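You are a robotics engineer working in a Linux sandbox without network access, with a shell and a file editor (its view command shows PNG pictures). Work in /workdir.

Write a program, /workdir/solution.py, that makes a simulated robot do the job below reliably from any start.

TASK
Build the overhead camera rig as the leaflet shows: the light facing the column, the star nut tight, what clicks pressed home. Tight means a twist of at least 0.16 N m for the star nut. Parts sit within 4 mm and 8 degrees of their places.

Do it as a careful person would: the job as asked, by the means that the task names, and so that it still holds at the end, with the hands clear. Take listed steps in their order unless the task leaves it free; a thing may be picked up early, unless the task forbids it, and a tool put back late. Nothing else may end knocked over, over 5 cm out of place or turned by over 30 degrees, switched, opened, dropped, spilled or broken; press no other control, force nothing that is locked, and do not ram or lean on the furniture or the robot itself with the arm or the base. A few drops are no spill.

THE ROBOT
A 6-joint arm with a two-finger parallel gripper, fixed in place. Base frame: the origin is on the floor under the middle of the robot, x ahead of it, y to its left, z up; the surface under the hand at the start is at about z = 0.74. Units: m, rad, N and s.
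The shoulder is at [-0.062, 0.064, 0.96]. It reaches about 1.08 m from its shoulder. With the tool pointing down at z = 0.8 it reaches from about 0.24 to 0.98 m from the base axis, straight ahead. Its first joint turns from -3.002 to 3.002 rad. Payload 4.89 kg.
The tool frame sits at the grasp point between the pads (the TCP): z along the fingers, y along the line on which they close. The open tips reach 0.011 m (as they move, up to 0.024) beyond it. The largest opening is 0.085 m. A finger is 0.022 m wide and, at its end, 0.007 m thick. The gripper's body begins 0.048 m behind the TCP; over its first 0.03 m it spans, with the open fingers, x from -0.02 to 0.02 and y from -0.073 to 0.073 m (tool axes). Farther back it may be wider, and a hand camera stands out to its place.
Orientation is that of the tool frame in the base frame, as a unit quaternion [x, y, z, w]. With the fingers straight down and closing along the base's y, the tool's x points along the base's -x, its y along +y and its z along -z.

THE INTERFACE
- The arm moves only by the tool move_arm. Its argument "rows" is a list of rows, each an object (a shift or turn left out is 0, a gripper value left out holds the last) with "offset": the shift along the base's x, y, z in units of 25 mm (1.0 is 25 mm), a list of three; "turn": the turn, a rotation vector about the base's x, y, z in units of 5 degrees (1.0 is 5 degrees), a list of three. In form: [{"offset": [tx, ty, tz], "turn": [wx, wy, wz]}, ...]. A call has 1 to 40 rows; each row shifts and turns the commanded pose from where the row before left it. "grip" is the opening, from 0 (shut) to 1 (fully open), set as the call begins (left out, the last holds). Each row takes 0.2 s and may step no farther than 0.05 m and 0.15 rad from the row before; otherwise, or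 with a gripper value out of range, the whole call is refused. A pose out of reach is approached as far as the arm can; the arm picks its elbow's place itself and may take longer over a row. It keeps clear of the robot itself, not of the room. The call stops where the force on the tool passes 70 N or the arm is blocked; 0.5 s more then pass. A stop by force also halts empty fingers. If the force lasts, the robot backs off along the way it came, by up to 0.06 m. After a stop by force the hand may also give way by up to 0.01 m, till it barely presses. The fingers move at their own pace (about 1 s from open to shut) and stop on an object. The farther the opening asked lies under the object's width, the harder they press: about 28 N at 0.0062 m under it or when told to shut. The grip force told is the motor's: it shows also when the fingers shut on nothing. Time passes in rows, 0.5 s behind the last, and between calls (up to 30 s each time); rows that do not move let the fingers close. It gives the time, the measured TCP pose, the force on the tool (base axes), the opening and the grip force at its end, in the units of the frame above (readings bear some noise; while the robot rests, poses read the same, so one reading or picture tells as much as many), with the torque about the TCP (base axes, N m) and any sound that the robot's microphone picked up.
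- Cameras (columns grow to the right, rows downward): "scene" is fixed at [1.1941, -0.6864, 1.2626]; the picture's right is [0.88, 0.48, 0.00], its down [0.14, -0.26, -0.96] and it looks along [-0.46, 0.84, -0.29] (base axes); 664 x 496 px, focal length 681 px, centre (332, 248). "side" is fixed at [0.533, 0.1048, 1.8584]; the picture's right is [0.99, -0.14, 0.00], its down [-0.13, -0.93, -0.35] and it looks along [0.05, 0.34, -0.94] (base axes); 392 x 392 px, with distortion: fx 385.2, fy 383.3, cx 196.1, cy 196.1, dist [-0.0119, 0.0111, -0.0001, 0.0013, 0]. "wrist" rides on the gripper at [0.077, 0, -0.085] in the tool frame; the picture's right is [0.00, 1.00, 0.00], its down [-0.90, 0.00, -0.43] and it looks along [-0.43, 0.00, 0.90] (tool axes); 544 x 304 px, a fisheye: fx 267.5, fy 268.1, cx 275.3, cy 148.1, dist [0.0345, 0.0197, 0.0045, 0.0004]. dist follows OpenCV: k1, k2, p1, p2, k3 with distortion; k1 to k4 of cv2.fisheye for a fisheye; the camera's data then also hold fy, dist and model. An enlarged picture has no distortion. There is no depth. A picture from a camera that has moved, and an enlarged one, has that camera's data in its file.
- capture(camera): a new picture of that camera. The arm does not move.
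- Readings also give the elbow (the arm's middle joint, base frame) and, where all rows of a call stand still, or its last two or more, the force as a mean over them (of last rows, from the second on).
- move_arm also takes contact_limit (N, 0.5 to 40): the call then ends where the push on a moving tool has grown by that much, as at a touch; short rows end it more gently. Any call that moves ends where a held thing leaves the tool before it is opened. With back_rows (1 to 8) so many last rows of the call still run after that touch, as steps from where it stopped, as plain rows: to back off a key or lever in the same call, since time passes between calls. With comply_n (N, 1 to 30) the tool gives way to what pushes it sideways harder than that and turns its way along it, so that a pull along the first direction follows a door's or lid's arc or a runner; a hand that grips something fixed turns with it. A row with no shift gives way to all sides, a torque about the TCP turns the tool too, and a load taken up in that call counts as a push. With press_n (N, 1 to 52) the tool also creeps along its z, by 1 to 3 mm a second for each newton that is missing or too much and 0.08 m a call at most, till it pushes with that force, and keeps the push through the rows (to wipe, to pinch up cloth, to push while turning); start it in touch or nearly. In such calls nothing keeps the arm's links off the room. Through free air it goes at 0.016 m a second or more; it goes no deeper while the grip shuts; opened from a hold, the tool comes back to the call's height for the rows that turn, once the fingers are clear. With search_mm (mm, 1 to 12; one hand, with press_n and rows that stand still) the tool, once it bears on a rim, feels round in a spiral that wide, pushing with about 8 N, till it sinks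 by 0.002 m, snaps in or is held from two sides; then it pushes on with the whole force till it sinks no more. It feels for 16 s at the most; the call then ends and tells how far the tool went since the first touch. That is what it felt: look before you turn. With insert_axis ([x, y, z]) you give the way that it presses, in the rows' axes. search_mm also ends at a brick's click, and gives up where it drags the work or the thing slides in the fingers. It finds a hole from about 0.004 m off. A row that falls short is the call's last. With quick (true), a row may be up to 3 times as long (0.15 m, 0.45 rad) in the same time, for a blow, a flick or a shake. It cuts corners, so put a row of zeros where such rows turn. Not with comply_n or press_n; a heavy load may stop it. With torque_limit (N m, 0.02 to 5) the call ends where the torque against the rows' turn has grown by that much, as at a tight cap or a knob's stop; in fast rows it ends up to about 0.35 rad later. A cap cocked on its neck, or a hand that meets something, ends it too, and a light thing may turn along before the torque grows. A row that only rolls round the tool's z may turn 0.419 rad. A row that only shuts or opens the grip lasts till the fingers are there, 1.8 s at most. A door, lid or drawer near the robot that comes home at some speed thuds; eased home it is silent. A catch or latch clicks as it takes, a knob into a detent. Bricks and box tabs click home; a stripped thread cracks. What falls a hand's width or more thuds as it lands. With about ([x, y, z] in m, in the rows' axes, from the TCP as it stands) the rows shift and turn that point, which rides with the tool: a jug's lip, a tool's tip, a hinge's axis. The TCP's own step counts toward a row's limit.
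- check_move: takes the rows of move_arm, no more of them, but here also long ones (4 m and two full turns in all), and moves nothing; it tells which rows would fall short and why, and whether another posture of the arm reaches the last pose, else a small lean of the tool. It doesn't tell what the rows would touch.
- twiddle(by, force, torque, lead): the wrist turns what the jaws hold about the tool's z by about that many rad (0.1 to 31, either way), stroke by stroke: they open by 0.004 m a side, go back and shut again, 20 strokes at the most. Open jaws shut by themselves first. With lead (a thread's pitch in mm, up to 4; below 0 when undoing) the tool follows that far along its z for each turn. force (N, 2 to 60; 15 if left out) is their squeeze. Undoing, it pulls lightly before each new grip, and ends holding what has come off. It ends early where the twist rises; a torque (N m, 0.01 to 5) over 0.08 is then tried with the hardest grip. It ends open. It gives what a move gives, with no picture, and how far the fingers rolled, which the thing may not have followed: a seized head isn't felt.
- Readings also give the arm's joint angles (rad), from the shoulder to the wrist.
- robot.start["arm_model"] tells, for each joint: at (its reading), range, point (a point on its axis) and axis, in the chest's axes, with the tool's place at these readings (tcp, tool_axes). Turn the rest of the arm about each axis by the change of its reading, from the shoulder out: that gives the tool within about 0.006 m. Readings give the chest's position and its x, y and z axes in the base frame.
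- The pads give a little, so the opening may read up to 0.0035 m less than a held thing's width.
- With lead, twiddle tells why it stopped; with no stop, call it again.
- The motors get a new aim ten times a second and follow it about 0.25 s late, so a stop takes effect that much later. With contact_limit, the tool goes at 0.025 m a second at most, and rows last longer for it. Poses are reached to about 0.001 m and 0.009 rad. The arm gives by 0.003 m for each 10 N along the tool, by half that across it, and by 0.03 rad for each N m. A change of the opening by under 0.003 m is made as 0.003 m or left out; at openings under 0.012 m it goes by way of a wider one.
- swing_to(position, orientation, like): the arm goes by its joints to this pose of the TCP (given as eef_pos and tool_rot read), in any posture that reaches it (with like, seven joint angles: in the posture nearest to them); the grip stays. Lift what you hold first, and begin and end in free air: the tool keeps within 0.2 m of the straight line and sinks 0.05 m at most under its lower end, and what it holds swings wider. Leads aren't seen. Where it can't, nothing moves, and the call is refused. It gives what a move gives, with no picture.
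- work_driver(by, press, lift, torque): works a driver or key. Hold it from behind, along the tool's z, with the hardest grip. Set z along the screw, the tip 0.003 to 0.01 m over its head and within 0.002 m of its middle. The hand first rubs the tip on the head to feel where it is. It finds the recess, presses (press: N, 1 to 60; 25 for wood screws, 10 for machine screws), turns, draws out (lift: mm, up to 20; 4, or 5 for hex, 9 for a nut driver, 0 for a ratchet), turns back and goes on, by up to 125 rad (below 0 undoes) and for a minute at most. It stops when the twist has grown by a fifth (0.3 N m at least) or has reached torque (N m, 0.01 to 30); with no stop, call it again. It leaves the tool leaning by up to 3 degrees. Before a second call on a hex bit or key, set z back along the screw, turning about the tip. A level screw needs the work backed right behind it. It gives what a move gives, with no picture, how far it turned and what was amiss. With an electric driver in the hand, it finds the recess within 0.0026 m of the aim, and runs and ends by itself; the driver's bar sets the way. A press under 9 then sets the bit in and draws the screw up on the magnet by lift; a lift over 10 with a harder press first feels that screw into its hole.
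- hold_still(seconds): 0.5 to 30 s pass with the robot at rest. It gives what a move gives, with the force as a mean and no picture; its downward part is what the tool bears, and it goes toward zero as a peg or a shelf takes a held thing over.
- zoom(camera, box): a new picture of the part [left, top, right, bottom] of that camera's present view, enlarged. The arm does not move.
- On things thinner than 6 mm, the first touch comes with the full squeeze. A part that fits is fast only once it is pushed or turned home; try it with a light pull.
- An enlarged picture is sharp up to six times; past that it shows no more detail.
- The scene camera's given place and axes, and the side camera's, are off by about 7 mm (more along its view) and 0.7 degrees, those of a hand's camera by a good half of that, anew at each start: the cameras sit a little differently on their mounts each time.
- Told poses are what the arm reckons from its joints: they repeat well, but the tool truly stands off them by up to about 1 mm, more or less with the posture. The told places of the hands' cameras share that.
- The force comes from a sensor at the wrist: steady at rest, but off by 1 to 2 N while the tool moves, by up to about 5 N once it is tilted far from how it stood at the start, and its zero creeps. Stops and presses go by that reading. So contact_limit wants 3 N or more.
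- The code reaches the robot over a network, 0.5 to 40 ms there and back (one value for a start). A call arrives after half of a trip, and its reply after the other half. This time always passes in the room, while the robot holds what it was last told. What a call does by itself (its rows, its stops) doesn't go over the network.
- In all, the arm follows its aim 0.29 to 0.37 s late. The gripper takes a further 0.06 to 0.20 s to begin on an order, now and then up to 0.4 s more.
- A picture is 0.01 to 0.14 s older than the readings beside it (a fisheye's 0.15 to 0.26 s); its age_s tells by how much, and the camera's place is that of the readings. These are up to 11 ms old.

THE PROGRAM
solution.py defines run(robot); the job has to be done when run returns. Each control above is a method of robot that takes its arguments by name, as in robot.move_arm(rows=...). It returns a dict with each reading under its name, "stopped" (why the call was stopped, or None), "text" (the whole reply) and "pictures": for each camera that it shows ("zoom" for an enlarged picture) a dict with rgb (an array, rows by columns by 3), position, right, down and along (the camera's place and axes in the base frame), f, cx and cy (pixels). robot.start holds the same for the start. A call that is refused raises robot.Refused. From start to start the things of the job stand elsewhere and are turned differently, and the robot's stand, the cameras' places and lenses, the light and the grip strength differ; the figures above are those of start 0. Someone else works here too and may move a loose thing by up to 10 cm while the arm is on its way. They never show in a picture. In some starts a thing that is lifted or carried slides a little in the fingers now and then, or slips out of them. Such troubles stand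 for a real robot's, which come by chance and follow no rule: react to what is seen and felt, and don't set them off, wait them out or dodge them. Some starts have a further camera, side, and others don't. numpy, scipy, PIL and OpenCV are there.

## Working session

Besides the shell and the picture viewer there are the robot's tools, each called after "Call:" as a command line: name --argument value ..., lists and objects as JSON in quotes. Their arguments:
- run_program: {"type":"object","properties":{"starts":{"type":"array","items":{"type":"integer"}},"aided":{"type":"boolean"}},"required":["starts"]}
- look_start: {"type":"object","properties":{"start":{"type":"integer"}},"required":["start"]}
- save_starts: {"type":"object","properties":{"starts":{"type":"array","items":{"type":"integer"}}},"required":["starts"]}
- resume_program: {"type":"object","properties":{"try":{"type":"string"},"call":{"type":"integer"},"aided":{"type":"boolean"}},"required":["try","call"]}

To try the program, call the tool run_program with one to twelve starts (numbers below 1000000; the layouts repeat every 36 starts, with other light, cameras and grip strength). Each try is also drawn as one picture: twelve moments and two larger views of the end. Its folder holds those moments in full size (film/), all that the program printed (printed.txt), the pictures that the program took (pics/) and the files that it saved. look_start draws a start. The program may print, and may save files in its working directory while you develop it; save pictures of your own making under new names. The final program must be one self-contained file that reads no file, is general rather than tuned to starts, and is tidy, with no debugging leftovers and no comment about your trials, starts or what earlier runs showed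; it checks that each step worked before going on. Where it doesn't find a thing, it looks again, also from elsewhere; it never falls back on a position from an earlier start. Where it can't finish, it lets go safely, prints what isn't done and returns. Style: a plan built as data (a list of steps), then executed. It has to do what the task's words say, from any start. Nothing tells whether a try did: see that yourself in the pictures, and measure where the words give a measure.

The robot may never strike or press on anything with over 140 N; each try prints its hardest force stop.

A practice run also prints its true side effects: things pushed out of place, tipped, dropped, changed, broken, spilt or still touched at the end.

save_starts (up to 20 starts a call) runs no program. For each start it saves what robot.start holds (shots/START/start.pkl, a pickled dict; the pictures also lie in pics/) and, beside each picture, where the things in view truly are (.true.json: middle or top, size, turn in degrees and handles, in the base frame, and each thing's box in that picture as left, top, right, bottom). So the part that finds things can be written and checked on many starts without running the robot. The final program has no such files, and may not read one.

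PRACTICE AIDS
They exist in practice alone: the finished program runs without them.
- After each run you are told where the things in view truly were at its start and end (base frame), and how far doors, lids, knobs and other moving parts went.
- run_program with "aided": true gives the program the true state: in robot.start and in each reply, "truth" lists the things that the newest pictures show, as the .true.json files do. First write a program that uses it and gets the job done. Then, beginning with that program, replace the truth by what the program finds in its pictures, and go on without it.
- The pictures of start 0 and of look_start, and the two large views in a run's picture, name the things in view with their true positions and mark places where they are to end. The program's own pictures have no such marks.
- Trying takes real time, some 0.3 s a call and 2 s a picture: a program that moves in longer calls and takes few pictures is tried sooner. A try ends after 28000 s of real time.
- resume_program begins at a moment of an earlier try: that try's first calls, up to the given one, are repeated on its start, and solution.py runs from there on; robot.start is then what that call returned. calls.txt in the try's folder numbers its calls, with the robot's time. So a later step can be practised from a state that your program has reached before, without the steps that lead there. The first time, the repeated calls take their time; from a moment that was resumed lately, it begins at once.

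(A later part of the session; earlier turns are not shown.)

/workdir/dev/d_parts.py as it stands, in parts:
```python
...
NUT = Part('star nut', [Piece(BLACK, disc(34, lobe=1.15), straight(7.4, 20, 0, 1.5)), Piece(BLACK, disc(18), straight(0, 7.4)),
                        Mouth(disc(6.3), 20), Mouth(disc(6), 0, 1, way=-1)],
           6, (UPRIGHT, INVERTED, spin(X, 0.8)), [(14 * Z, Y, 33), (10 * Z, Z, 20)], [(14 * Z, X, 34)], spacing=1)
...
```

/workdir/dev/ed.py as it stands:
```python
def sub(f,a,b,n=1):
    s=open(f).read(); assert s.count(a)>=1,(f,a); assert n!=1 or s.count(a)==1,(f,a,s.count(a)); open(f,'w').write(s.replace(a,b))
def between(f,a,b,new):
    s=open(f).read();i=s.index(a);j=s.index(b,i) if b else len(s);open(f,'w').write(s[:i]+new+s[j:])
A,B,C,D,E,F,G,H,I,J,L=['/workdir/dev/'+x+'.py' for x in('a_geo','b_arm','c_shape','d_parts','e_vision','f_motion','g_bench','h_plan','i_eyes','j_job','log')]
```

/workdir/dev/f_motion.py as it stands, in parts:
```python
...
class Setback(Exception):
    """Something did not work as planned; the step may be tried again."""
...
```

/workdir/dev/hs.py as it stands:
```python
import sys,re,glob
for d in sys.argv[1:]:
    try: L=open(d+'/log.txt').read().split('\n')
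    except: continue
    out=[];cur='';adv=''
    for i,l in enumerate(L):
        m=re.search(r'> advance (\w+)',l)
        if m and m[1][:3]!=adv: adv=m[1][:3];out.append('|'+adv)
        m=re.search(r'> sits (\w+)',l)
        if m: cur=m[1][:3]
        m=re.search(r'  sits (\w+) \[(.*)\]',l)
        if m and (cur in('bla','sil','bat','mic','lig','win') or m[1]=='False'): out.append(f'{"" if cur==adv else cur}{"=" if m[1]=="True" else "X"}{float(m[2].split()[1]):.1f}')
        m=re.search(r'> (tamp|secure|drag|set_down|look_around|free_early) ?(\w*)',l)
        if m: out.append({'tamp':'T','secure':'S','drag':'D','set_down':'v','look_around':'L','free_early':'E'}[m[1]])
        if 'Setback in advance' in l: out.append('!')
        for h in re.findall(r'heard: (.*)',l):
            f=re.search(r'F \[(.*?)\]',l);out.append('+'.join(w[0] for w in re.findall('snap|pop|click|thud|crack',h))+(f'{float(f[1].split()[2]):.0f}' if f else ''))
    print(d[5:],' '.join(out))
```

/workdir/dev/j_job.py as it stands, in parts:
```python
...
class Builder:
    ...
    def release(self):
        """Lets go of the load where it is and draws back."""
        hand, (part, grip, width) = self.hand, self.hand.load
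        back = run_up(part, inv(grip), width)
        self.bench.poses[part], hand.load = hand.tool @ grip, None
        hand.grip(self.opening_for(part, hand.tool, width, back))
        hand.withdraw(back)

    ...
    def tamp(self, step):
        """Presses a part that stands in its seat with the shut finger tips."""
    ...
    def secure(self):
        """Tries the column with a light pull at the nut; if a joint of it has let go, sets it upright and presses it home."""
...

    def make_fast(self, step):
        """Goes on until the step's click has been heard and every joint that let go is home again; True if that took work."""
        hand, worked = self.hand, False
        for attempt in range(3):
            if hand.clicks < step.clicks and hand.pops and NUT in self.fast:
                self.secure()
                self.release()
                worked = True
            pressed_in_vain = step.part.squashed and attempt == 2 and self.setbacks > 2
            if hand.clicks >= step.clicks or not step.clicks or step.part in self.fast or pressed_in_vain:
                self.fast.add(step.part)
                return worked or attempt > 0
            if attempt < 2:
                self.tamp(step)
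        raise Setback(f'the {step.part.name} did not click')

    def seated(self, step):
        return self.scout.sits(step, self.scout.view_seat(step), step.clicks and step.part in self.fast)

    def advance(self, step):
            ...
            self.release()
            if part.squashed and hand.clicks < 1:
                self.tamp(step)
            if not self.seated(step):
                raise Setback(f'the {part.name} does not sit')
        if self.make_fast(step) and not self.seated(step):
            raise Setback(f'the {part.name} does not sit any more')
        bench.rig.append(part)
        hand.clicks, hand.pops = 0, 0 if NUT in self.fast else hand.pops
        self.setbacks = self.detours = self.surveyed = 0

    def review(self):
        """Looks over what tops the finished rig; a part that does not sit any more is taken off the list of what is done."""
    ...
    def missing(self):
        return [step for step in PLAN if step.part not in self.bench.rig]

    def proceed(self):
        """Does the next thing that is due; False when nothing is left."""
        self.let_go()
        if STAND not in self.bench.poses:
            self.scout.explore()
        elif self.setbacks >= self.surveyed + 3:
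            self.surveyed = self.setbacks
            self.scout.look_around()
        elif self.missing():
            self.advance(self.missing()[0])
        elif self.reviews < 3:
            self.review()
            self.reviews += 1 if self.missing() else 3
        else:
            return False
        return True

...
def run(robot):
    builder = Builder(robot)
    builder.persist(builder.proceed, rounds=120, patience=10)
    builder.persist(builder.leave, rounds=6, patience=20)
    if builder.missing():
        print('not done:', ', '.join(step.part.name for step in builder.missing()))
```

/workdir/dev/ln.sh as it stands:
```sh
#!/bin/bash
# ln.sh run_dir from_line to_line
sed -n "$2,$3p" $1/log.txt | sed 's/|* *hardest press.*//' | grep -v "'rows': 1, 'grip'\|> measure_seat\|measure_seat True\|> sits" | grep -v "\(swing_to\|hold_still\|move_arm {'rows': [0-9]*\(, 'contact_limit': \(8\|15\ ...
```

```bash
cd /workdir; python3 dev/hs.py runs/037_*; for d in runs/037_*; do echo $d; grep "   shift \[\|'contact_limit': 35" $d/log.txt | cut -c1-170 | sed 's/  */ /g'; done; sed -n 130,184p dev/d_parts.py
```

```text
037_start10 |bla v v s18 =0.9 |sil s17 =0.2 |boo |sta v p-1 s-1 p-1 S s13 |cou |cam |bat p15 s16 =1.4 S T s23 =0.3 |mic s16 =1.0 |win T s-1 =-0.1 |lig ! v s6 =0.4 bat=-0.1 win=-0.3
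037_start15 |bla v L L v s17 =1.3 |sil ! L s22 =-0.2 |boo |sta p1 s0 p1 S s23 |cou t1 ! L |cam |bat L s+p19 s1 =0.4 |mic s13 =1.2 |win T s0 =0.4 |lig ! L s23 =0.8 bat=1.9 win=0.3
037_start18 |bla s15 =0.4 |sil s14 =-0.1 |boo |sta p-0 s-1 p-0 S s12 |cou |cam |bat =1.6 T s23 =0.1 |mic s11 =0.5 |win T s-1 =-0.1 |lig v s16 =0.9 bat=0.3 win=0.4
037_start19 |bla ! v s16 =1.5 |sil s17 =0.2 |boo |sta p-0 s-0 p-1 S s11 |cou |cam |bat s22 =0.3 |mic s23 =0.8 |win T s-1 =-0.1 |lig s5 =1.3 bat=1.0 win=0.5
037_start3 |bla v =2.3 T s17 =0.8 |sil s13 =-0.0 |boo |sta v p-0 s-0 p-0 S s14 |cou |cam v |bat =1.4 T s28 =0.4 |mic s15 =0.6 |win T s0 =0.1 |lig s8 =1.9 bat=0.3 win=-0.3
037_start4 |bla s17 =1.3 |sil s17 =0.5 |boo |sta p1 s1 p1 S s22 |cou |cam |bat s19 =0.8 |mic s16 =0.6 |win T s1 =0.1 |lig s11 =0.8 bat=-0.3 win=-0.3
037_start5 |bla s17 =0.2 |sil s12 =-0.2 |boo |sta v p0 s0 p-0 s0 p0 S T s20 p0 S s18 p0 |cou s-0 X-2.6 ! |cam |bat s16 =0.4 |mic s12 =0.8 |win s-1 =0.2 |lig v v s16 =0.5 bat=0.2 win=0.1
037_start7 |bla s17 =0.7 |sil s16 =0.4 |boo |sta v p0 s-0 p0 S s13 |cou X1.1 ! |cam v |bat s19 =0.7 |mic s18 =1.3 |win T s5 =-0.4 |lig v s17 =0.2 bat=1.4 win=0.4
runs/037_start10
 100.4 shift [ 19.95 -121.33] 5.0 -> [ 9.88 -168.32] -6.0 ['camera', 'counterweight']
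 225.3 #106 move_arm {'rows': 24, 'contact_limit': 35} [648. 332.3 784. ] F [10.8 6.6 -1.1] M [0.14, -0.22, -0.61] w 0.0288 25.8 
runs/037_start15
 107.3 shift [ 1.08 -104.02] 6.0 -> [ 29.24 -150.29] -10.0 ['microphone', 'camera']
 396.4 #165 move_arm {'rows': 24, 'contact_limit': 35} [667.6 399.3 784.5] F [-0.1 12.2 0.7] M [0.44, 0.05, -0.48] w 0.0288 30.3 
runs/037_start18
 104.2 shift [ -28.34 -156.97] 70.0 -> [ 32. -203.73] 89.0 []
 135.8 #53 move_arm {'rows': 24, 'contact_limit': 35} [506.4 380.7 782.2] F [ 1.1 11.7 -0.3] M [0.17, 0.36, 0.31] w 0.0367 27.3 
runs/037_start19
 113.8 shift [ 24.46 -122.63] 2.0 -> [ 39.2 -147.12] -6.0 []
 140.9 shift [ 24.49 -137.38] 3.0 -> [ -2.11 -169.4 ] -2.0 ['star nut']
 215.5 #90 move_arm {'rows': 24, 'contact_limit': 35} [649.1 346. 786.3] F [12.6 -2. 0.6] M [0.19, 0.0, -0.24] w 0.0288 34.9 
runs/037_start3
 134.5 shift [ -16.22 -153.25] 4.0 -> [ -8.52 -167.12] -1.0 ['battery']
 210.2 #96 move_arm {'rows': 24, 'contact_limit': 35} [641.7 433.1 786.5] F [ 4.1 8.9 -0.6] M [0.09, -0.16, -0.35] w 0.0288 23.2 
runs/037_start4
 108.2 shift [ 7.13 -96.89] -3.0 -> [ 1.16 -128.06] -11.0 []
 130.7 #53 move_arm {'rows': 24, 'contact_limit': 35} [701.1 324.9 783.8] F [9. 4.1 0.6] M [0.43, -0.08, -0.47] w 0.0288 41.6 
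 144.4 shift [ -0.24 -123.52] -12.0 -> [ 19.48 -129.63] -15.0 []
 166.6 #70 move_arm {'rows': 24, 'contact_limit': 35} [709.2 309.4 785.7] F [-10. 11. 2.] M [-0.01, 0.27, -0.15] w 0.0288 42.0 
runs/037_start5
 105.5 shift [ -49.02 -163.74] 96.0 -> [ -3.7 -167.82] 108.0 []
 134.8 #53 move_arm {'rows': 24, 'contact_limit': 35} [566.6 304.7 781.9] F [-7.9 7.3 -0.1] M [0.34, -0.42, 0.61] w 0.0367 26.6 
runs/037_start7
 103.4 shift [ 21.04 -156.59] -82.0 -> [ 32.1 -214.06] -89.0 []
 150.7 #52 move_arm {'rows': 24, 'contact_limit': 35} [475.2 402.9 782.7] F [ 5.1 10.9 -0.4] M [-0.27, 0.3, -0.25] w 0.0288 41.2 
            Mouth(disc(16.6), 0, 2, way=-1)]


ROUND, TABLE_HEIGHT, FRONT_EDGE = 24, 0.74, -0.32
TABLE = Part('table', [Piece(TEAK, oblong(970, 340), straight(-2, 0), (0, -150))], spacing=6)
COLUMN_BOARD = Part('column board', [Piece(PINE, oblong(250, 240), straight(0, 8, 0, 0.5))]
                    + socket(PINE, oblong(35, 35), oblong(25, 25), 8, 16, 0, (-50, 80))
                    + socket(PINE, oblong(35, 35), oblong(25, 25), 8, 16, 0, (50, 80)), spacing=3)
CAMERA_BOARD = Part('camera board', [Piece(PINE, oblong(240, 240), straight(0, 8, 0, 0.5))]
                    + socket(PINE, disc(44), disc(34), 8, 16, 0, (-63, 79))
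                    + socket(PINE, oblong(27, 27), oblong(17, 17), 8, 16, 0, (66, 79)), spacing=3)
STAND = Part('stand', [Piece(SLATE, oblong(260, 180), straight(0, 18, 0.6, 0.6)),
                       Line(oblong(95.5, 71.5), [(-0.85, 18), (0.85, 18)], (25, 0))]
             + socket(BLACK, oblong(36.8, 36.8), oblong(22.7, 22.7), 18, 44, 2, (-95, 0))
             + socket(BLACK, oblong(28.8, 28.8), oblong(14.7, 14.7), 18, 34, 2, (95, 55)),
             holds=[(at, axis, width) for at, width in (((-95, 0, 35), 36.8), ((95, 55, 29), 28.8)) for axis in (X, Y)], spacing=2)
BLACK_COLUMN = Part('black column', [Piece(BLACK, oblong(22, 22), straight(0, 95)),
                                     Piece(METAL, oblong(15, 15), straight(95, 116, 0, 2))],
                    4, (UPRIGHT, ON_SIDE), [(76 * Z, X, 22), (58 * Z, X, 22)])
SILVER_COLUMN = Part('silver column', [Piece(METAL, oblong(22, 22), straight(0, 65)), Mouth(oblong(15.7, 15.7), 0, 2, way=-1),
                                       Piece(METAL, oblong(15, 15), straight(65, 85, 0, 2)),
                                       Piece(METAL, disc(5.7), straight(85, 100, 0, 1))],
                     4, (UPRIGHT, ON_SIDE), [(48 * Z, X, 22), (34 * Z, X, 22)])
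BOOM = Part('boom', [Piece(RED, oblong(32, 32), straight(0, 19.6)), Mouth(oblong(15.8, 15.8), 20),
                     Piece(RED, oblong(70, 24), straight(0, 13.6), (-51, 0)),
                     Piece(RED, oblong(72, 24), straight(0, 13.6), (52, 0)),
                     Piece(METAL, disc(10), straight(14, 54, 0, 1.2), (-66, 0)),
                     Piece(METAL, disc(8), straight(14, 27, 0, 1.2), (57, 0)),
                     Piece(RED, disc(68), straight(0, 13.6), (120, 0)), Mouth(disc(32.4), 14, 2.5, (120, 0)),
                     Piece(RED, oblong(24, 4), straight(14, 22), (120, 25)),
                     Piece(RED, oblong(24, 4), straight(14, 22), (120, -25))],
            1, (UPRIGHT, ON_SIDE, ON_SIDE.T, INVERTED), [(10 * Z, Y, 32), ((33, 0, 7), Y, 24)],
            [((-66, 0, 40), X, 10)] + [((57, 0, 22), axis, 8) for axis in (X, unit(X + Y), unit(X - Y), Y)], spacing=2)
NUT = Part('star nut', [Piece(BLACK, disc(34, lobe=1.15), straight(7.4, 20, 0, 1.5)), Piece(BLACK, disc(18), straight(0, 7.4)),
                        Mouth(disc(6.3), 20), Mouth(disc(6), 0, 1, way=-1)],
           6, (UPRIGHT, INVERTED, spin(X, 0.8)), [(14 * Z, Y, 33), (10 * Z, Z, 20)], [(14 * Z, X, 34)], spacing=1)
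WEIGHT = Part('counterweight', [Piece(METAL, disc(48), straight(0, 28, 1, 1)), Mouth(disc(10.6), 28, 2),
                                Mouth(disc(10.6), 0, 2, way=-1)],
              ROUND, (UPRIGHT, ON_SIDE), [(15 * Z, X, 47.5), (14 * Z, Z, 28)], reversible=True)
CAMERA = Part('camera', [Piece(BLACK, oblong(53.7, 43.7, 2.7), rounded(24.5, 58.5, 2.7)), Piece(BLACK, disc(31.7), straight(0, 24.5, 1.5))]
              + [Piece(BLACK, rail(44, 15.4, 20, degrees), straight(58.5, 63.5, 0, 2)) for degrees in (0, 180)]
              + [Piece(BLACK, rail(24, 21.4, 25, degrees), straight(58.5, 63.5, 0, 2)) for degrees in (90, 270)],
              2, (UPRIGHT, ON_SIDE, ON_FRONT, INVERTED), [(43 * Z, X, 54), (45 * Z, Y, 44), (31.5 * Z, Z, 60)])
BATTERY = Part('battery', [Piece(YELLOW, oblong(42, 30), straight(0, 22, 0, 1))],
               2, (UPRIGHT, ON_SIDE, ON_FRONT), [(14 * Z, Y, 30), (14 * Z, X, 42), (11 * Z, Z, 22)], spacing=1, reversible=True)
MICROPHONE = Part('microphone', [Piece(METAL, disc(22), straight(0, 40, 0.6, 0.6)), Piece(BLACK, disc(16), straight(40, 60, 0, 2)),
                                 Mouth(disc(8.3), 0, 2, way=-1), Line(disc(22), [(0, 14.4), (0, 15.2)])],
                  ROUND, (ON_SIDE, UPRIGHT, INVERTED), [(27 * Z, X, 22), (20 * Z, X, 22), (30 * Z, Z, 60)], spacing=1)
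WINDSCREEN = Part('windscreen', foam(disc(36)), ROUND, (UPRIGHT, ON_SIDE, INVERTED), [(19 * Z, X, 36)], [(20 * Z, Z, 40)],
                  squashed=Part('windscreen', foam(oval(32.4, 36))))
LIGHT = Part('light', [Piece(WHITE, oblong(20, 56, 3), rounded(45, 85, 3)), Piece(BLACK, oblong(14, 14), straight(0, 45))],
             1, (ON_FRONT, UPRIGHT, ON_SIDE, INVERTED, ON_BACK), [(65 * Z, X, 20), (65 * Z, Y, 56), (31 * Z, Y, 14), (31 * Z, X, 14)])
BOARDS = [COLUMN_BOARD, CAMERA_BOARD]
LOOSE = [BOOM, WINDSCREEN, BATTERY, LIGHT, CAMERA, BLACK_COLUMN, WEIGHT, MICROPHONE, NUT, SILVER_COLUMN]
```

View /workdir/runs/037_start18/film.png

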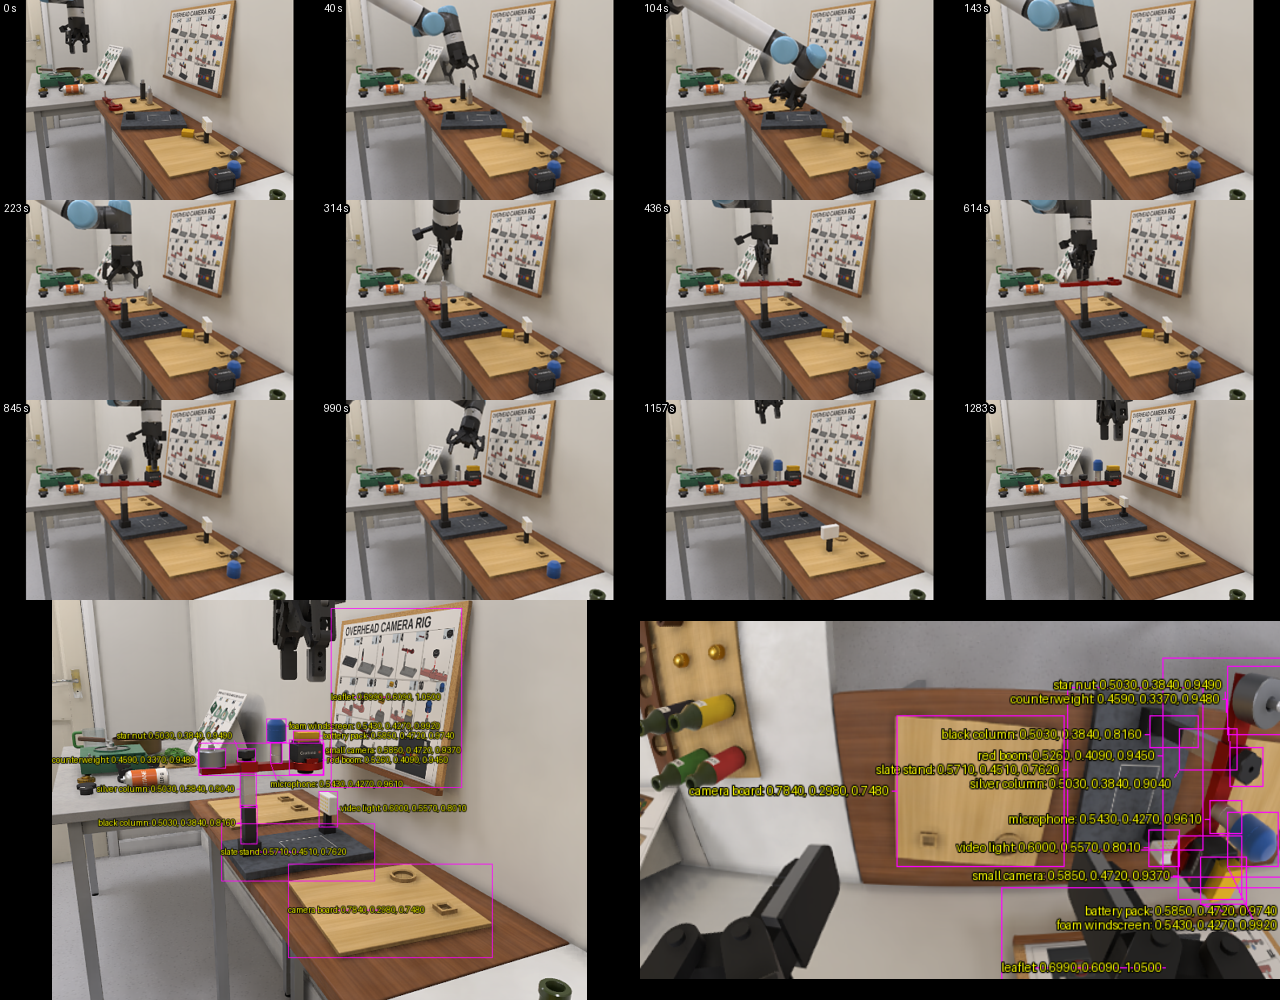

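```bash
cd /workdir; for s in 7 5; do d=runs/037_start$s; a=$(grep -n "> line_up counterweight" $d/log.txt | head -1 | cut -d: -f1); b=$(grep -n "> advance camera" $d/log.txt | head -1 | cut -d: -f1); echo == $s; dev/ln.sh $d $a $b | grep -v transfer; done
```

```text
== 7
 785 > line_up counterweight #369
 795.3 fit 68 counterweight [66] q=0.79 n=115 moved [-0 0 0.] [-0 -0 -0.] at [613.45 624.04 998.17] tilt 1.4
 795.3 load 3.4 N moved [0.12 0.69 -0.36] [0.11 0.09 -0.06]
 795.3 fit 69 boom [66] q=0.58 n=70 moved [-0.08 -0.38 -0.71] [0.38 0.24 -0.05] at [545.51 551.55 943.77] tilt 1.4
 796.7 > lower counterweight #376
 799.4 #377 {10,cl: 4} [609.4 618.8 994.1] F [0.7 2.8 -4.1] w 0.0475 40.3 
 803.7 #378 {18,cl: 4} [609.3 618.6 960.7] F [1.8 3.5 -2.] w 0.0475 40.1 
 803.7 height -0.1 0 0
 803.7 > press counterweight #378
 803.7 height -0 0 0
 815.6 fit 70 boom [67,68] q=0.39 n=82 moved [0 -0 0.] [0 0 0.] at [547.1 553.29 943.41] tilt 0.6
 815.6 follow boom True [1.58 1.74 -0.36]
 815.6 fit 71 counterweight [67,68] q=0.73 n=322 moved [-1.02 -2.68 1.18] [-0.74 0.62 -3.55] at [615.66 622.43 944.47] tilt 1.6
 815.6 sits False [3.1 1.15 0.97 0.]
 815.6 ! Setback in advance the counterweight does not sit
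 815.6 = state 7 call 387
 815.6 > advance counterweight #387
 826.5 fit 72 boom [69,70] q=0.58 n=230 moved [-0 -0 0.] [0 -0 0.] at [546.27 551.8 945.17] tilt 1.5
 826.5 follow boom True [-0.82 -1.48 1.76]
 835.8 fit 73 boom [71,72] q=0.51 n=100 moved [-0 0 0.] [-0 0 -0.] at [546.67 552.82 944.82] tilt 1.2
 835.8 follow boom True [0.4 1.02 -0.35]
 835.8 fit 74 counterweight [71,72] q=0.76 n=370 moved [-1.22 -0.31 1.39] [-0.27 0.8 -2.38] at [615.92 623.46 945.28] tilt 1.9
 835.8 sits True [1.49 1.37 0.88 0.01]
 835.8 = state 8 call 401
 835.8 > advance camera #401
== 5
 867.6 > line_up counterweight #444
 877.1 fit 82 counterweight [72] q=0.79 n=108 moved [-0 0 -0.] [-0 -0 0.] at [537.13 258.53 1000.08] tilt 3.6
 877.1 load 3 N moved [0.46 -0.23 -0.16] [-0.02 -0.01 -0.03]
 877.1 fit 83 boom [72] q=0.66 n=44 moved [0.59 -1.46 -0.55] [0.27 0.42 -0.19] at [580.28 343.74 942.28] tilt 3.5
 878.5 > lower counterweight #450
 881.1 #451 {10,cl: 4} [538 255.6 994.2] F [-0.6 0.7 -2.9] w 0.0464 25.6 
 885.5 #452 {18,cl: 4} [536.9 253.7 961.9] F [-0.2 0.1 -2.] w 0.0464 26.4 STOP18 
 885.5 height 0.6 0 0
 885.5 > press counterweight #452
 885.5 height 0.6 0 0
 896.5 fit 84 boom [73,74] q=0.28 n=105 moved [0 0 0.] [0 0 0.] at [581.11 344.26 941.59] tilt 2.4
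 896.5 follow boom True [0.84 0.52 -0.69]
 896.5 fit 85 counterweight [73,74] q=0.62 n=342 moved [-3.87 -7.6 -2.11] [0.89 -1.02 -0.18] at [533.8 246.73 944.63] tilt 1.1
 896.5 sits False [7.78 -2.56 3.92 0.03]
 896.5 ! Setback in advance the counterweight does not sit
 896.5 = state 7 call 461
 896.5 > advance counterweight #461
 904 fit 86 boom [75,76] q=0.55 n=267 moved [0 0 0.] [0 -0 0.] at [577.63 337.29 946.51] tilt 1.9
 904 follow boom True [-3.48 -6.97 4.92]
 912.7 fit 87 boom [77,78] q=0.54 n=115 moved [-0 -0 -0.] [0 0 0.] at [577.34 336.3 945.59] tilt 1.6
 912.7 follow boom True [-0.29 -0.99 -0.92]
 912.7 fit 88 counterweight [77,78] q=0.77 n=340 moved [-0.86 0.5 1.45] [-0.16 -0.04 2.1] at [532.06 247.22 945.21] tilt 1.5
 912.7 sits True [0.98 1.45 0.13 0.]
 912.7 = state 8 call 473
 912.7 > advance camera #473
```

```bash
cd /workdir; d=runs/037_start10; a=$(grep -n "> advance light" $d/log.txt | head -1 | cut -d: -f1); dev/ln.sh $d $a $((a+75))
```

```text
1292.7 > advance light #683
1308.7 fit 132 stand [120,121] q=0.53 n=362 moved [0 -0 0.] [0 0 0.] at [556.86 381.02 762.24] tilt 0.1
1308.7 follow stand True [-0.67 -1.22 -0.22]
1308.7 > locate light #691
1320 fit 133 light [122,123] q=0.91 n=395 moved [0.21 1.12 0.71] [-0.94 -0.47 -0.24] at [836.96 103.42 759.92] tilt 97.0
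1320 fit 134 light [122,123] q=0.88 n=400 moved [-0.13 0.02 0.14] [0.04 0.04 0.02] at [836.85 103.44 760.05] tilt 97.0
1320 light vote -0.86
1320 transfer light 2.94 w 0.056 z [-0.97 0 -0.26] at [13.21 0 68.54] stop None
1320 > take light #697
1327.8 fit 135 light [122,123,124] q=0.88 n=559 moved [0.67 -1.09 0.06] [0.1 0.06 0.06] at [837.52 102.35 760.12] tilt 97.1
1327.8 fit 136 light [124] q=0.83 n=164 moved [-0.02 -0.21 0.13] [-0.06 0.24 0.15] at [837.51 102.14 760.25] tilt 97.0
1335.8 fit 137 light [125] q=0.81 n=114 moved [0 -0 -0.] [0 -0 0.] at [837.62 102.24 785.38] tilt 96.6
1335.8 load 0.9 N moved [0.17 -0.39 -0.32] [-0.03 0.5 0.18]
1335.8 > line_up light #707
1346.1 fit 138 light [126] q=0.82 n=113 moved [0 0 -0.] [0 0 0.] at [659.22 341.61 822.07] tilt 1.3
1346.1 load 2.3 N moved [-3.58 1.18 2.73] [0.24 1.22 0.05]
1351.9 fit 139 light [127] q=0.72 n=112 moved [0 0 -0.] [-0 0 -0.] at [659.15 339.79 826.6] tilt 0.4
1351.9 load 2.5 N moved [0.18 0.22 0.18] [-0.18 0.07 -0.03]
1351.9 fit 140 stand [127] q=0.70 n=122 moved [0.75 0.51 0.67] [0.04 -0.15 -0.04] at [557.61 381.52 762.91] tilt 0.1
1353.9 > lower light #719
1355.6 #720 {10,cl: 4} [666.7 328.9 847.7] F [-0.7 0.1 -3.3] w 0.056 25.2 STOP6 
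1357 #721 {8,cl: 5} [666.6 328.6 846.2] F [-1.5 -0.6 -7.4] w 0.056 25.2 STOP5 
1374.4 #722 {4,press_n: 9.0,search_mm: 4} [670.9 323.8 840.9] F [0.3 -2.5 3.] w 0.056 25.4 the tool went since the first touch: [0.004,-0.005,-0.0028]
1375.9 #723 {4,press_n: 1.0} [670.8 323.7 840.9] F [-0.4 -1.7 3.1] w 0.056 25.7 
1378 #725 {6,cl: 6} [670.4 323.8 840.9] F [0.5 -1 -1.7] w 0.056 25.7 STOP3 
1395.3 #726 {4,press_n: 9.0,search_mm: 4} [668.7 325.1 839.5] F [-1.1 -1.4 4.] w 0.0563 25.3 the tool went since the first touch: [-0.002,0.0013,-0.0016]
1396.7 #727 {4,press_n: 1.0} [668.5 325.2 839.5] F [0.3 -1.4 1.5] w 0.0563 26.6 
1398 #728 {6,cl: 7} [668.5 325.1 837.7] F [-1.1 0.1 -7.2] w 0.0563 25.8 STOP4 
1399.5 ! Setback in lower the light did not find its way in
1399.5 ! Setback in advance the light did not find its way in
1399.5 = state 12 call 729
1400.5 > set_down #730
1412.6 fit 141 light [128] q=0.79 n=112 moved [0 0 -0.] [0 -0 0.] at [678.67 205.39 782.16] tilt 89.5
1412.6 load -0.2 N moved [-3.99 -1.7 1.63] [0.31 0.29 -0.72]
1415.6 fit 142 light [129] q=0.82 n=113 moved [-0 -0 0.] [0 -0 -0.] at [680.15 201.53 782.29] tilt 90.0
1415.6 load -0.2 N moved [-0.54 0.19 0.78] [0.27 -0.08 -0.08]
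1420.8 #741 {15,cl: 3} [704.5 176.7 773.9] F [0.5 -0.6 -0.9] w 0.0563 25.7 STOP12 
1423.4 > advance light #743
1434.8 fit 143 stand [130,131] q=0.62 n=337 moved [0 0 0.] [-0 0 -0.] at [556.47 381.18 762.67] tilt 0.1
1434.8 follow stand True [-1.14 -0.35 -0.24]
1434.8 > locate light #750
1447.2 fit 144 light [132,133] q=0.87 n=421 moved [-0.11 0.57 -0.09] [-0.08 -0.19 -0.22] at [680.19 201.96 758.33] tilt 89.5
1447.2 fit 145 light [132,133] q=0.83 n=420 moved [0.08 0.09 0.27] [-0 0.28 0.05] at [680.27 202.05 758.61] tilt 89.7
1447.2 light vote -1.07
1447.2 transfer light 3.35 w 0.056 z [-0.97 0 -0.26] at [17.08 0 69.58] stop None
1447.2 > take light #757
1460.3 fit 146 light [132,133,134] q=0.84 n=585 moved [0.47 -0.87 -0.11] [0.04 -0.04 0.] at [680.74 201.18 758.5] tilt 89.7
1460.3 fit 147 light [134] q=0.81 n=165 moved [0.17 -0.17 0.18] [-0.11 -0.1 0.02] at [680.91 201.01 758.68] tilt 89.6
1468.1 fit 148 light [135] q=0.82 n=115 moved [0 -0 -0.] [0 0 0.] at [680.98 201.21 784.01] tilt 89.5
```

```bash
cd /workdir; d=runs/037_start5; a=$(grep -n "> secure" $d/log.txt | head -1 | cut -d: -f1); b=$(grep -n "> line_up counterweight" $d/log.txt | head -1 | cut -d: -f1); W=170 dev/ln.sh $d $((a-8)) $((b+3)) | grep -v "transfer\| fit "; grep -n heard $d/log.txt | cut -c1-200 | sed 's/  */ /g'
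```

```text
 678.2 #317 {1} [562.3 306.8 970.3] F [0.1 -0.1 0.4] w 0.0328 26.6 heard: snap
 680.7 #320 {1} [562.3 306.7 970.3] F [-0.1 -0.3 0.5] w 0.0328 25.8 heard: pop
 683.9 > secure #323
 693.5 > press star nut #330
 694.9 #331 {4,press_n: 6.0} [564.3 308.7 971.8] F [-2.4 0.4 5.5] w 0.0328 26 
 696.3 #332 {4,press_n: 10.0} [564.5 308.9 971.7] F [-2.7 0.3 10.] w 0.0328 25.6 
 697.7 #333 {4,press_n: 14.0} [564.6 308.4 971.6] F [-1.8 0.8 13.6] w 0.0328 25.8 
 699.1 #334 {4,press_n: 18.0} [565.1 308.2 971.] F [-1.3 0.4 17.2] w 0.0331 25.9 
 700.5 #335 {4,press_n: 19.425} [565.2 308.6 970.7] F [-1.3 -0.1 19.5] w 0.0331 25.3 
 702.8 #336 {8,press_n: 1.0} [564.2 308 971.6] F [0.1 0 2.3] w 0.0331 25.7 
 702.8 height 2.1 -1 3
 706 > tamp star nut #338
 713.1 #341 {15,cl: 4} [565.2 307.2 984.3] F [0.2 -0.3 1.1] w 0 19.5 STOP15 
 714.5 #342 {4,press_n: 6.0} [565.4 307.1 984.2] F [-0.3 -0.5 7.4] w 0 20.4 
 716 #343 {4,press_n: 10.0} [565.6 307 984.1] F [-0.2 -0.9 9.3] w 0 19 
 717.4 #344 {4,press_n: 14.0} [565.5 306.9 983.9] F [-0.6 -0.9 13.5] w 0 18.5 
 718.8 #345 {4,press_n: 18.0} [565 307 983.9] F [-0.7 -0.9 17.6] w 0 19.3 
 720.2 #346 {4,press_n: 22.0} [565.3 306.9 982.9] F [-3.3 -1.9 19.5] w 0 16.3 heard: snap
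 722.4 #347 {8,press_n: 1.0} [564.6 306.8 982.7] F [-0.5 0.2 0.3] w 0 19 
 733 follow silver column False [0 0 0.]
 733 sits True [0.71 0.7 0.69 0.]
 733 > take star nut #355
 754 #368 {8,press_n: 1.0} [562.4 308.3 966.3] F [-0.2 -0.2 0.7] w 0.0328 26.3 
 765.6 follow silver column False [0 0 0.]
 765.6 sits True [5.52 0.43 1.72 0.]
 765.6 > secure #377
 773.9 follow silver column False [0 0 0.]
 773.9 sits True [5.71 0.85 1.73 0.]
 773.9 > take star nut #383
 791.9 > press star nut #396
 793.4 #397 {4,press_n: 6.0} [563.4 307.7 967.2] F [-2.2 1.3 7.9] w 0.0328 25.9 
 794.8 #398 {4,press_n: 10.0} [563.5 308 967.2] F [-2.4 1.1 9.8] w 0.0328 25.8 
 796.2 #399 {4,press_n: 14.0} [563.9 307.9 966.7] F [-2 1.2 12.8] w 0.0328 25.9 
 797.6 #400 {4,press_n: 18.0} [562.6 308.5 965.9] F [-8.7 2.7 17.6] w 0.0328 26 heard: snap
 799.8 #401 {8,press_n: 1.0} [562.5 308.3 965.9] F [-5.7 4.2 2.1] w 0.0328 25.5 
 799.8 height 0.4 0 1
 815.6 #411 {8,press_n: 1.0} [562 308.8 966.] F [0.3 -0.8 2.7] w 0.0328 25.8 
 827.2 follow silver column False [0 0 0.]
 827.2 sits True [5.62 0.33 1.78 0.]
 827.2 = state 6 call 420
 827.2 > advance counterweight #420
 837.3 follow boom True [1.33 5.54 -0.74]
 837.3 > locate counterweight #426
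 852 > take counterweight #433
 867.6 load 4 N moved [0.42 0.6 -0.19] [0.06 -0.13 0.]
 867.6 > line_up counterweight #444
 877.1 load 3 N moved [0.46 -0.23 -0.16] [-0.02 -0.01 -0.03]
74: 229.6 #94 move_arm {'rows': 4, 'press_n': 18.0} [562.6 305.6 843.6] F [-3.7 -1.7 16.9] M [-0.03, 0.13, 0.0] w 0.022 25.7 heard: snap
122: 313.6 #143 move_arm {'rows': 4, 'press_n': 14.0} [561.2 308.4 909.3] F [-1.9 -3.4 12. ] M [0.2, 0.21, 0.0] w 0.022 25.8 heard: snap
280: 673.4 #311 move_arm {'rows': 26, 'torque_limit': 0.07} [562.3 307. 970.3] F [0.1 0.2 0.4] M [-0.16, -0.04, -0.14] w 0.0331 25.4 stopped in row 20: the torque grew by the amount asked heard: p
281: 674.2 #312 move_arm {'rows': 1} [562.4 306.9 970.3] F [0.5 0.1 0.3] M [-0.08, 0.06, 0.2] w 0.0331 25.7 heard: snap
284: 676.6 #315 move_arm {'rows': 1} [562.4 306.8 970.3] F [-0.4 0.1 -0.2] M [0.0, -0.01, 0.05] w 0.0328 25.7 heard: pop
286: 678.2 #317 move_arm {'rows': 1} [562.3 306.8 970.3] F [ 0.1 -0.1 0.4] M [0.04, -0.04, 0.25] w 0.0328 26.6 heard: snap
289: 680.7 #320 move_arm {'rows': 1} [562.3 306.7 970.3] F [-0.1 -0.3 0.5] M [0.04, -0.01, 0.28] w 0.0328 25.8 heard: pop
318: 720.2 #346 move_arm {'rows': 4, 'press_n': 22.0} [565.3 306.9 982.9] F [-3.3 -1.9 19.5] M [-0.13, 0.07, -0.01] w 0.0 16.3 heard: snap
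341: 755.3 #369 move_arm {'rows': 1, 'grip': 0.551} [562.4 308.3 966.3] F [-0.1 0. 0.3] M [0.01, 0.0, 0.02] w 0.0468 0.1 heard: pop
376: 797.6 #400 move_arm {'rows': 4, 'press_n': 18.0} [562.6 308.5 965.9] F [-8.7 2.7 17.6] M [0.05, 0.3, 0.06] w 0.0328 26.0 heard: snap
389: 816.8 #412 move_arm {'rows': 1, 'grip': 0.551} [561.2 309. 964.7] F [-0.1 -0.3 0.4] M [0.04, 0.0, 0.03] w 0.0468 0.1 heard: pop
431: 886.8 #453 move_arm {'rows': 1, 'grip': 0.711} [536.9 253.8 961.9] F [ 0. 0.2 -0.5] M [-0.03, 0.02, 0.02] w 0.0612 0.0 heard: snap
528:1041.5 #554 move_arm {'rows': 4, 'press_n': 19.275} [613.1 413.3 993.6] F [ 4.2 9.2 15.8] M [0.17, -0.2, -0.01] w 0.0299 25.8 heard: snap
577:1129.1 #605 move_arm {'rows': 4, 'press_n': 14.0} [604.2 351. 967.4] F [-1.1 2.8 12. ] M [0.05, 0.33, 0.14] w 0.0216 25.6 heard: snap
621:1195.3 #651 move_arm {'rows': 8, 'contact_limit': 5} [ 591.2 359.8 1002.8] F [-0.9 0.8 -1.1] M [-0.02, -0.08, 0.05] w 0.0324 2.8 stopped in row 8: the force on the tool changed by as much as 
731:1472.5 #783 move_arm {'rows': 4, 'press_n': 18.0} [590.5 503.7 830.4] F [-0.8 -2.7 15.7] M [-0.21, 0.35, -0.07] w 0.0202 25.4 heard: snap
```

```bash
cd /workdir/dev; python3 - <<'EOF'
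from ed import *
between(J,"    def make_fast(self, step):","    def seated(self, step):",'''    def loosened(self, step):
        """Whether a joint of the column has been heard letting go and not going home again."""
        return NUT in self.fast and self.hand.pops > 0 and self.hand.clicks < step.clicks

    def make_fast(self, step):
        """Goes on until the step's click has been heard and every joint that let go is home again; True if that took work."""
        hand, worked = self.hand, False
        for attempt in range(3):
            if self.loosened(step):
                self.secure()
                self.release()
                worked = True
            pressed_in_vain = step.part.squashed and attempt == 2 and self.setbacks > 2
            if hand.clicks >= step.clicks or not step.clicks or step.part in self.fast or pressed_in_vain:
                self.fast.add(step.part)
                return worked or attempt > 0
            if attempt < 2 and not self.loosened(step):
                self.tamp(step)
        raise Setback(f'the {step.part.name} did not click')

''')
sub(J,'''        hand.clicks, hand.pops = 0, 0 if NUT in self.fast else hand.pops
''','''        owed = self.loosened(step) * (step.clicks - hand.clicks)
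        hand.clicks, hand.pops = -owed, owed if NUT in self.fast else hand.pops
''')
sub(J,'''        elif self.reviews < 3:
            self.review()
            self.reviews += 1 if self.missing() else 3
''','''        elif self.reviews < 3 and self.hand.clicks < 0:
            self.reviews += 0.5
            self.secure()
        elif self.reviews < 3:
            self.review()
            self.reviews += 1 if self.missing() else 3
''')
sub(J,'''    if builder.missing():
        print('not done:', ', '.join(step.part.name for step in builder.missing()))''','''    undone = [step.part.name for step in builder.missing()] + ['pressing the column home'] * (builder.hand.clicks < 0)
    if undone:
        print('not done:', ', '.join(undone))''')
EOF
cd ..; d=runs/037_start15; a=$(grep -n "> advance battery" $d/log.txt | head -1 | cut -d: -f1); b=$(grep -n "> advance microphone" $d/log.txt | head -1 | cut -d: -f1); W=170 dev/ln.sh $d $a $b | grep -v " fit "; echo; a=$(grep -n "> advance black" $d/log.txt | head -1 | cut -d: -f1); W=170 dev/ln.sh $d $a $((a+75)) | grep -v transfer
```

```text
1247.1 > advance battery #609
1256 follow boom True [0.26 0.93 0.04]
1256 follow camera True [-0.2 1.48 -0.23]
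1256 > locate battery #615
1269.1 > look_around #622
1301.2 > identify #645
1301.2 poses {colu: [361,692,748],came: [595,438,940],stan: [579,457,762],blac: [528,537,817],silv: [527,537,903],boom: [548,510,946],star: [527,537,950],coun: [492,592,9
1331.9 transfer battery 2.07 w 0.03 z [-0.26 0 -0.97] at [5.52 0 34.59] stop None
1331.9 > take battery #654
1345.8 load 1.4 N moved [0.32 0.21 0.09] [-0.04 -0.57 -0.06]
1345.8 > line_up battery #664
1356.7 load 0.7 N moved [-0.38 -0.88 -0.57] [-0.47 0.16 -0.22]
1358.7 > lower battery #672
1361.5 #673 {11,cl: 4} [592.2 440.9 1001.8] F [0.1 -1.6 2.6] w 0.0301 30.5 
1361.5 height -1.5 0 0
1361.5 > press battery #673
1363 #674 {4,press_n: 6.0} [592.3 441.6 1000.6] F [0.7 -2.1 3.7] w 0.0301 30.5 
1364.4 #675 {4,press_n: 10.0} [591.8 442.2 999.5] F [2.4 -4.5 7.8] w 0.0301 30.5 
1365.8 #676 {4,press_n: 14.0} [591.4 442.4 998.4] F [3.3 -5.8 10.3] w 0.0301 31.1 
1367.3 #677 {4,press_n: 18.0} [591.4 442.8 997.7] F [4.2 -8.2 14.5] w 0.0301 30.8 
1368.7 #678 {4,press_n: 22.875} [591.5 443 996.9] F [5 -11.2 18.7] w 0.0301 30.7 heard: snap,pop
1371 #679 {8,press_n: 1.0} [592 441.5 1000.3] F [-0.3 0.4 0.8] w 0.0301 30.7 heard: snap
1371 height -0 1 1
1384.2 follow boom True [-0.17 -0.85 -0.45]
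1384.2 follow camera True [0.45 0.66 -4.85]
1384.2 sits True [1.14 0.42 0.17 0.07]
1384.2 = state 10 call 689
1384.2 > advance microphone #689

 68.1 > advance black column #39
 107.3 fit 6 stand [12,13] q=0.60 n=333 moved [-0 0 0.] [-0 -0 0.] at [590.23 499.85 762.72] tilt 0.1
 107.3 follow stand True [0.09 -0.33 0.68]
 107.3 shift [1.08 -104.02] 6 -> [29.24 -150.29] -10 [microphone,camera]
 107.3 > set_aside microphone #46
 107.3 > locate microphone #46
 129.7 fit 7 microphone [14,15] q=0.67 n=261 moved [0.15 -0.77 0.16] [-1.12 -4.24 0.28] at [526.11 346.17 750.77] tilt 89.4
 129.7 fit 8 microphone [14,15] q=0.58 n=259 moved [-0.02 -0.08 0.09] [-1.46 -7.06 -0.02] at [526.09 346.09 750.86] tilt 89.3
 129.7 > take microphone #53
 151.8 fit 9 microphone [14,15,16] q=0.57 n=391 moved [0.08 0.97 -0.46] [-1.06 -0.58 -0.01] at [526.17 347.06 750.4] tilt 90.2
 151.8 fit 10 microphone [16] q=0.51 n=128 moved [0.02 0.09 0.04] [0.37 2.51 0.05] at [526.19 347.15 750.44] tilt 90.4
 159.3 fit 11 microphone [17] q=0.60 n=144 moved [0 -0 0.] [0 -0 0.] at [526.48 347.84 776.44] tilt 90.1
 159.3 load 0.5 N moved [0.2 0.41 -1.44] [-0.12 0.05 -0.22]
 159.3 > set_down #64
 167.4 fit 12 microphone [18] q=0.57 n=141 moved [-0 0 -0.] [0 -0 0.] at [741.12 227.78 802.07] tilt 0.5
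 167.4 load 0.5 N moved [-0.52 -0.21 0.77] [-0.05 0.1 -0.11]
 171.7 #70 {15,cl: 3} [732.5 212.2 786.1] F [-1.5 -1.8 1.2] w 0.0217 31 STOP12 
 174.4 > set_aside camera #72
 174.4 > locate camera #72
 187.6 fit 13 camera [19,20] q=0.29 n=254 moved [-0.19 -0.91 1.09] [-2.86 -4.45 -1.09] at [653.25 334.13 781.27] tilt 169.2
 187.6 fit 14 camera [19,20] q=0.22 n=248 moved [0.35 -0.01 -0.18] [-0.36 -0.82 1.13] at [653.59 334.13 781.08] tilt 170.0
 187.6 > look_around #81
 226.7 fit 15 stand [21,22,23,24,25,26,27] q=0.65 n=921 moved [-0.29 0.33 -0.35] [-0.05 -0.05 -0.14] at [589.94 500.18 762.37] tilt 0.1
 226.7 > identify #104
 226.7 fit 16 black column [21,22,23,24,25,26,27] q=0.14 n=303 moved [0.19 0.03 -0.58] [1.44 -2.24 3.6] at [516.81 560.58 815.82] tilt 2.6
 226.7 fit 17 light [21,22,23,24,25,26,27] q=0.16 n=276 moved [-2.69 1.44 -2.84] [1.84 -3.66 3.03] at [695.6 483.79 797.94] tilt 4.0
 226.7 poses {stan: [590,500,762],colu: [361,692,748],came: [757,223,748],ligh: [964,227,753],batt: [761,102,760],boom: [268,696,776],blac: [380,784,807],star: [468,400,7
 226.7 > look_around #104
 290.8 fit 18 stand [28,29,30,31,32,33,34] q=0.68 n=931 moved [-0.05 0.01 -0.36] [-0.01 0.04 0.08] at [589.9 500.2 762.01] tilt 0.1
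 290.8 > identify #127
 290.8 fit 19 black column [28,29,30,31,32,33,34] q=0.13 n=166 moved [-2.51 0.29 -1.76] [-0.52 -0.4 0.19] at [514.01 560.76 814.34] tilt 0.6
 290.8 fit 20 light [28,29,30,31,32,33,34] q=0.06 n=242 moved [0.69 -1.83 -0.91] [3.24 -2.43 2.21] at [698.98 480.69 799.44] tilt 4.0
 290.8 poses {stan: [590,500,762],colu: [361,692,748],came: [657,332,766],ligh: [964,227,753],batt: [760,102,760],boom: [267,696,776],blac: [381,784,807],coun: [411,465,7
 335.6 fit 21 camera [35,36] q=0.25 n=259 moved [2.33 0.91 -2.47] [-2.4 -3.12 3.19] at [659.08 332.93 763.26] tilt 106.0
 335.6 fit 22 camera [35,36] q=0.62 n=366 moved [0.04 0.03 0.09] [0.03 -0.04 0.09] at [657.91 331.8 768.39] tilt 62.4
 335.6 > take camera #134
 348.8 fit 23 camera [35,36,37] q=0.64 n=578 moved [-1.03 0.17 -0.63] [-0.38 0.24 0.13] at [656.88 331.97 767.76] tilt 62.5
 348.8 fit 24 camera [37] q=0.71 n=212 moved [-0.51 0.23 0.3] [-0.22 0.11 -0.1] at [656.38 332.2 768.06] tilt 62.5
 357.7 fit 25 camera [38] q=0.72 n=134 moved [-0 0 -0.] [0 -0 -0.] at [656.6 332.07 793.27] tilt 62.3
 357.7 load 1.5 N moved [0.17 0 -0.61] [-0.07 0 0.05]
 357.7 > set_down #145
 366.9 fit 26 camera [39] q=0.64 n=129 moved [-0 0 -0.] [-0 -0 0.] at [829.91 189.83 807.08] tilt 2.8
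 366.9 load 1.9 N moved [0.74 -0.21 -1.56] [-0.12 -2.54 -0.21]
 371.5 #153 {15,cl: 3} [829.7 187.8 796.4] F [-0.6 -1.1 0.7] w 0.0539 31 STOP8 
 374.4 > take stand #155
 385.5 fit 27 stand [40] q=0.74 n=195 moved [-0.37 -0.83 0.63] [-0.22 0.25 -0.05] at [589.53 499.36 762.65] tilt 0.4
 385.5 fit 28 stand [40] q=0.74 n=195 moved [-0.03 -0.05 0.11] [-0.03 0.05 0.01] at [589.49 499.31 762.76] tilt 0.5
```

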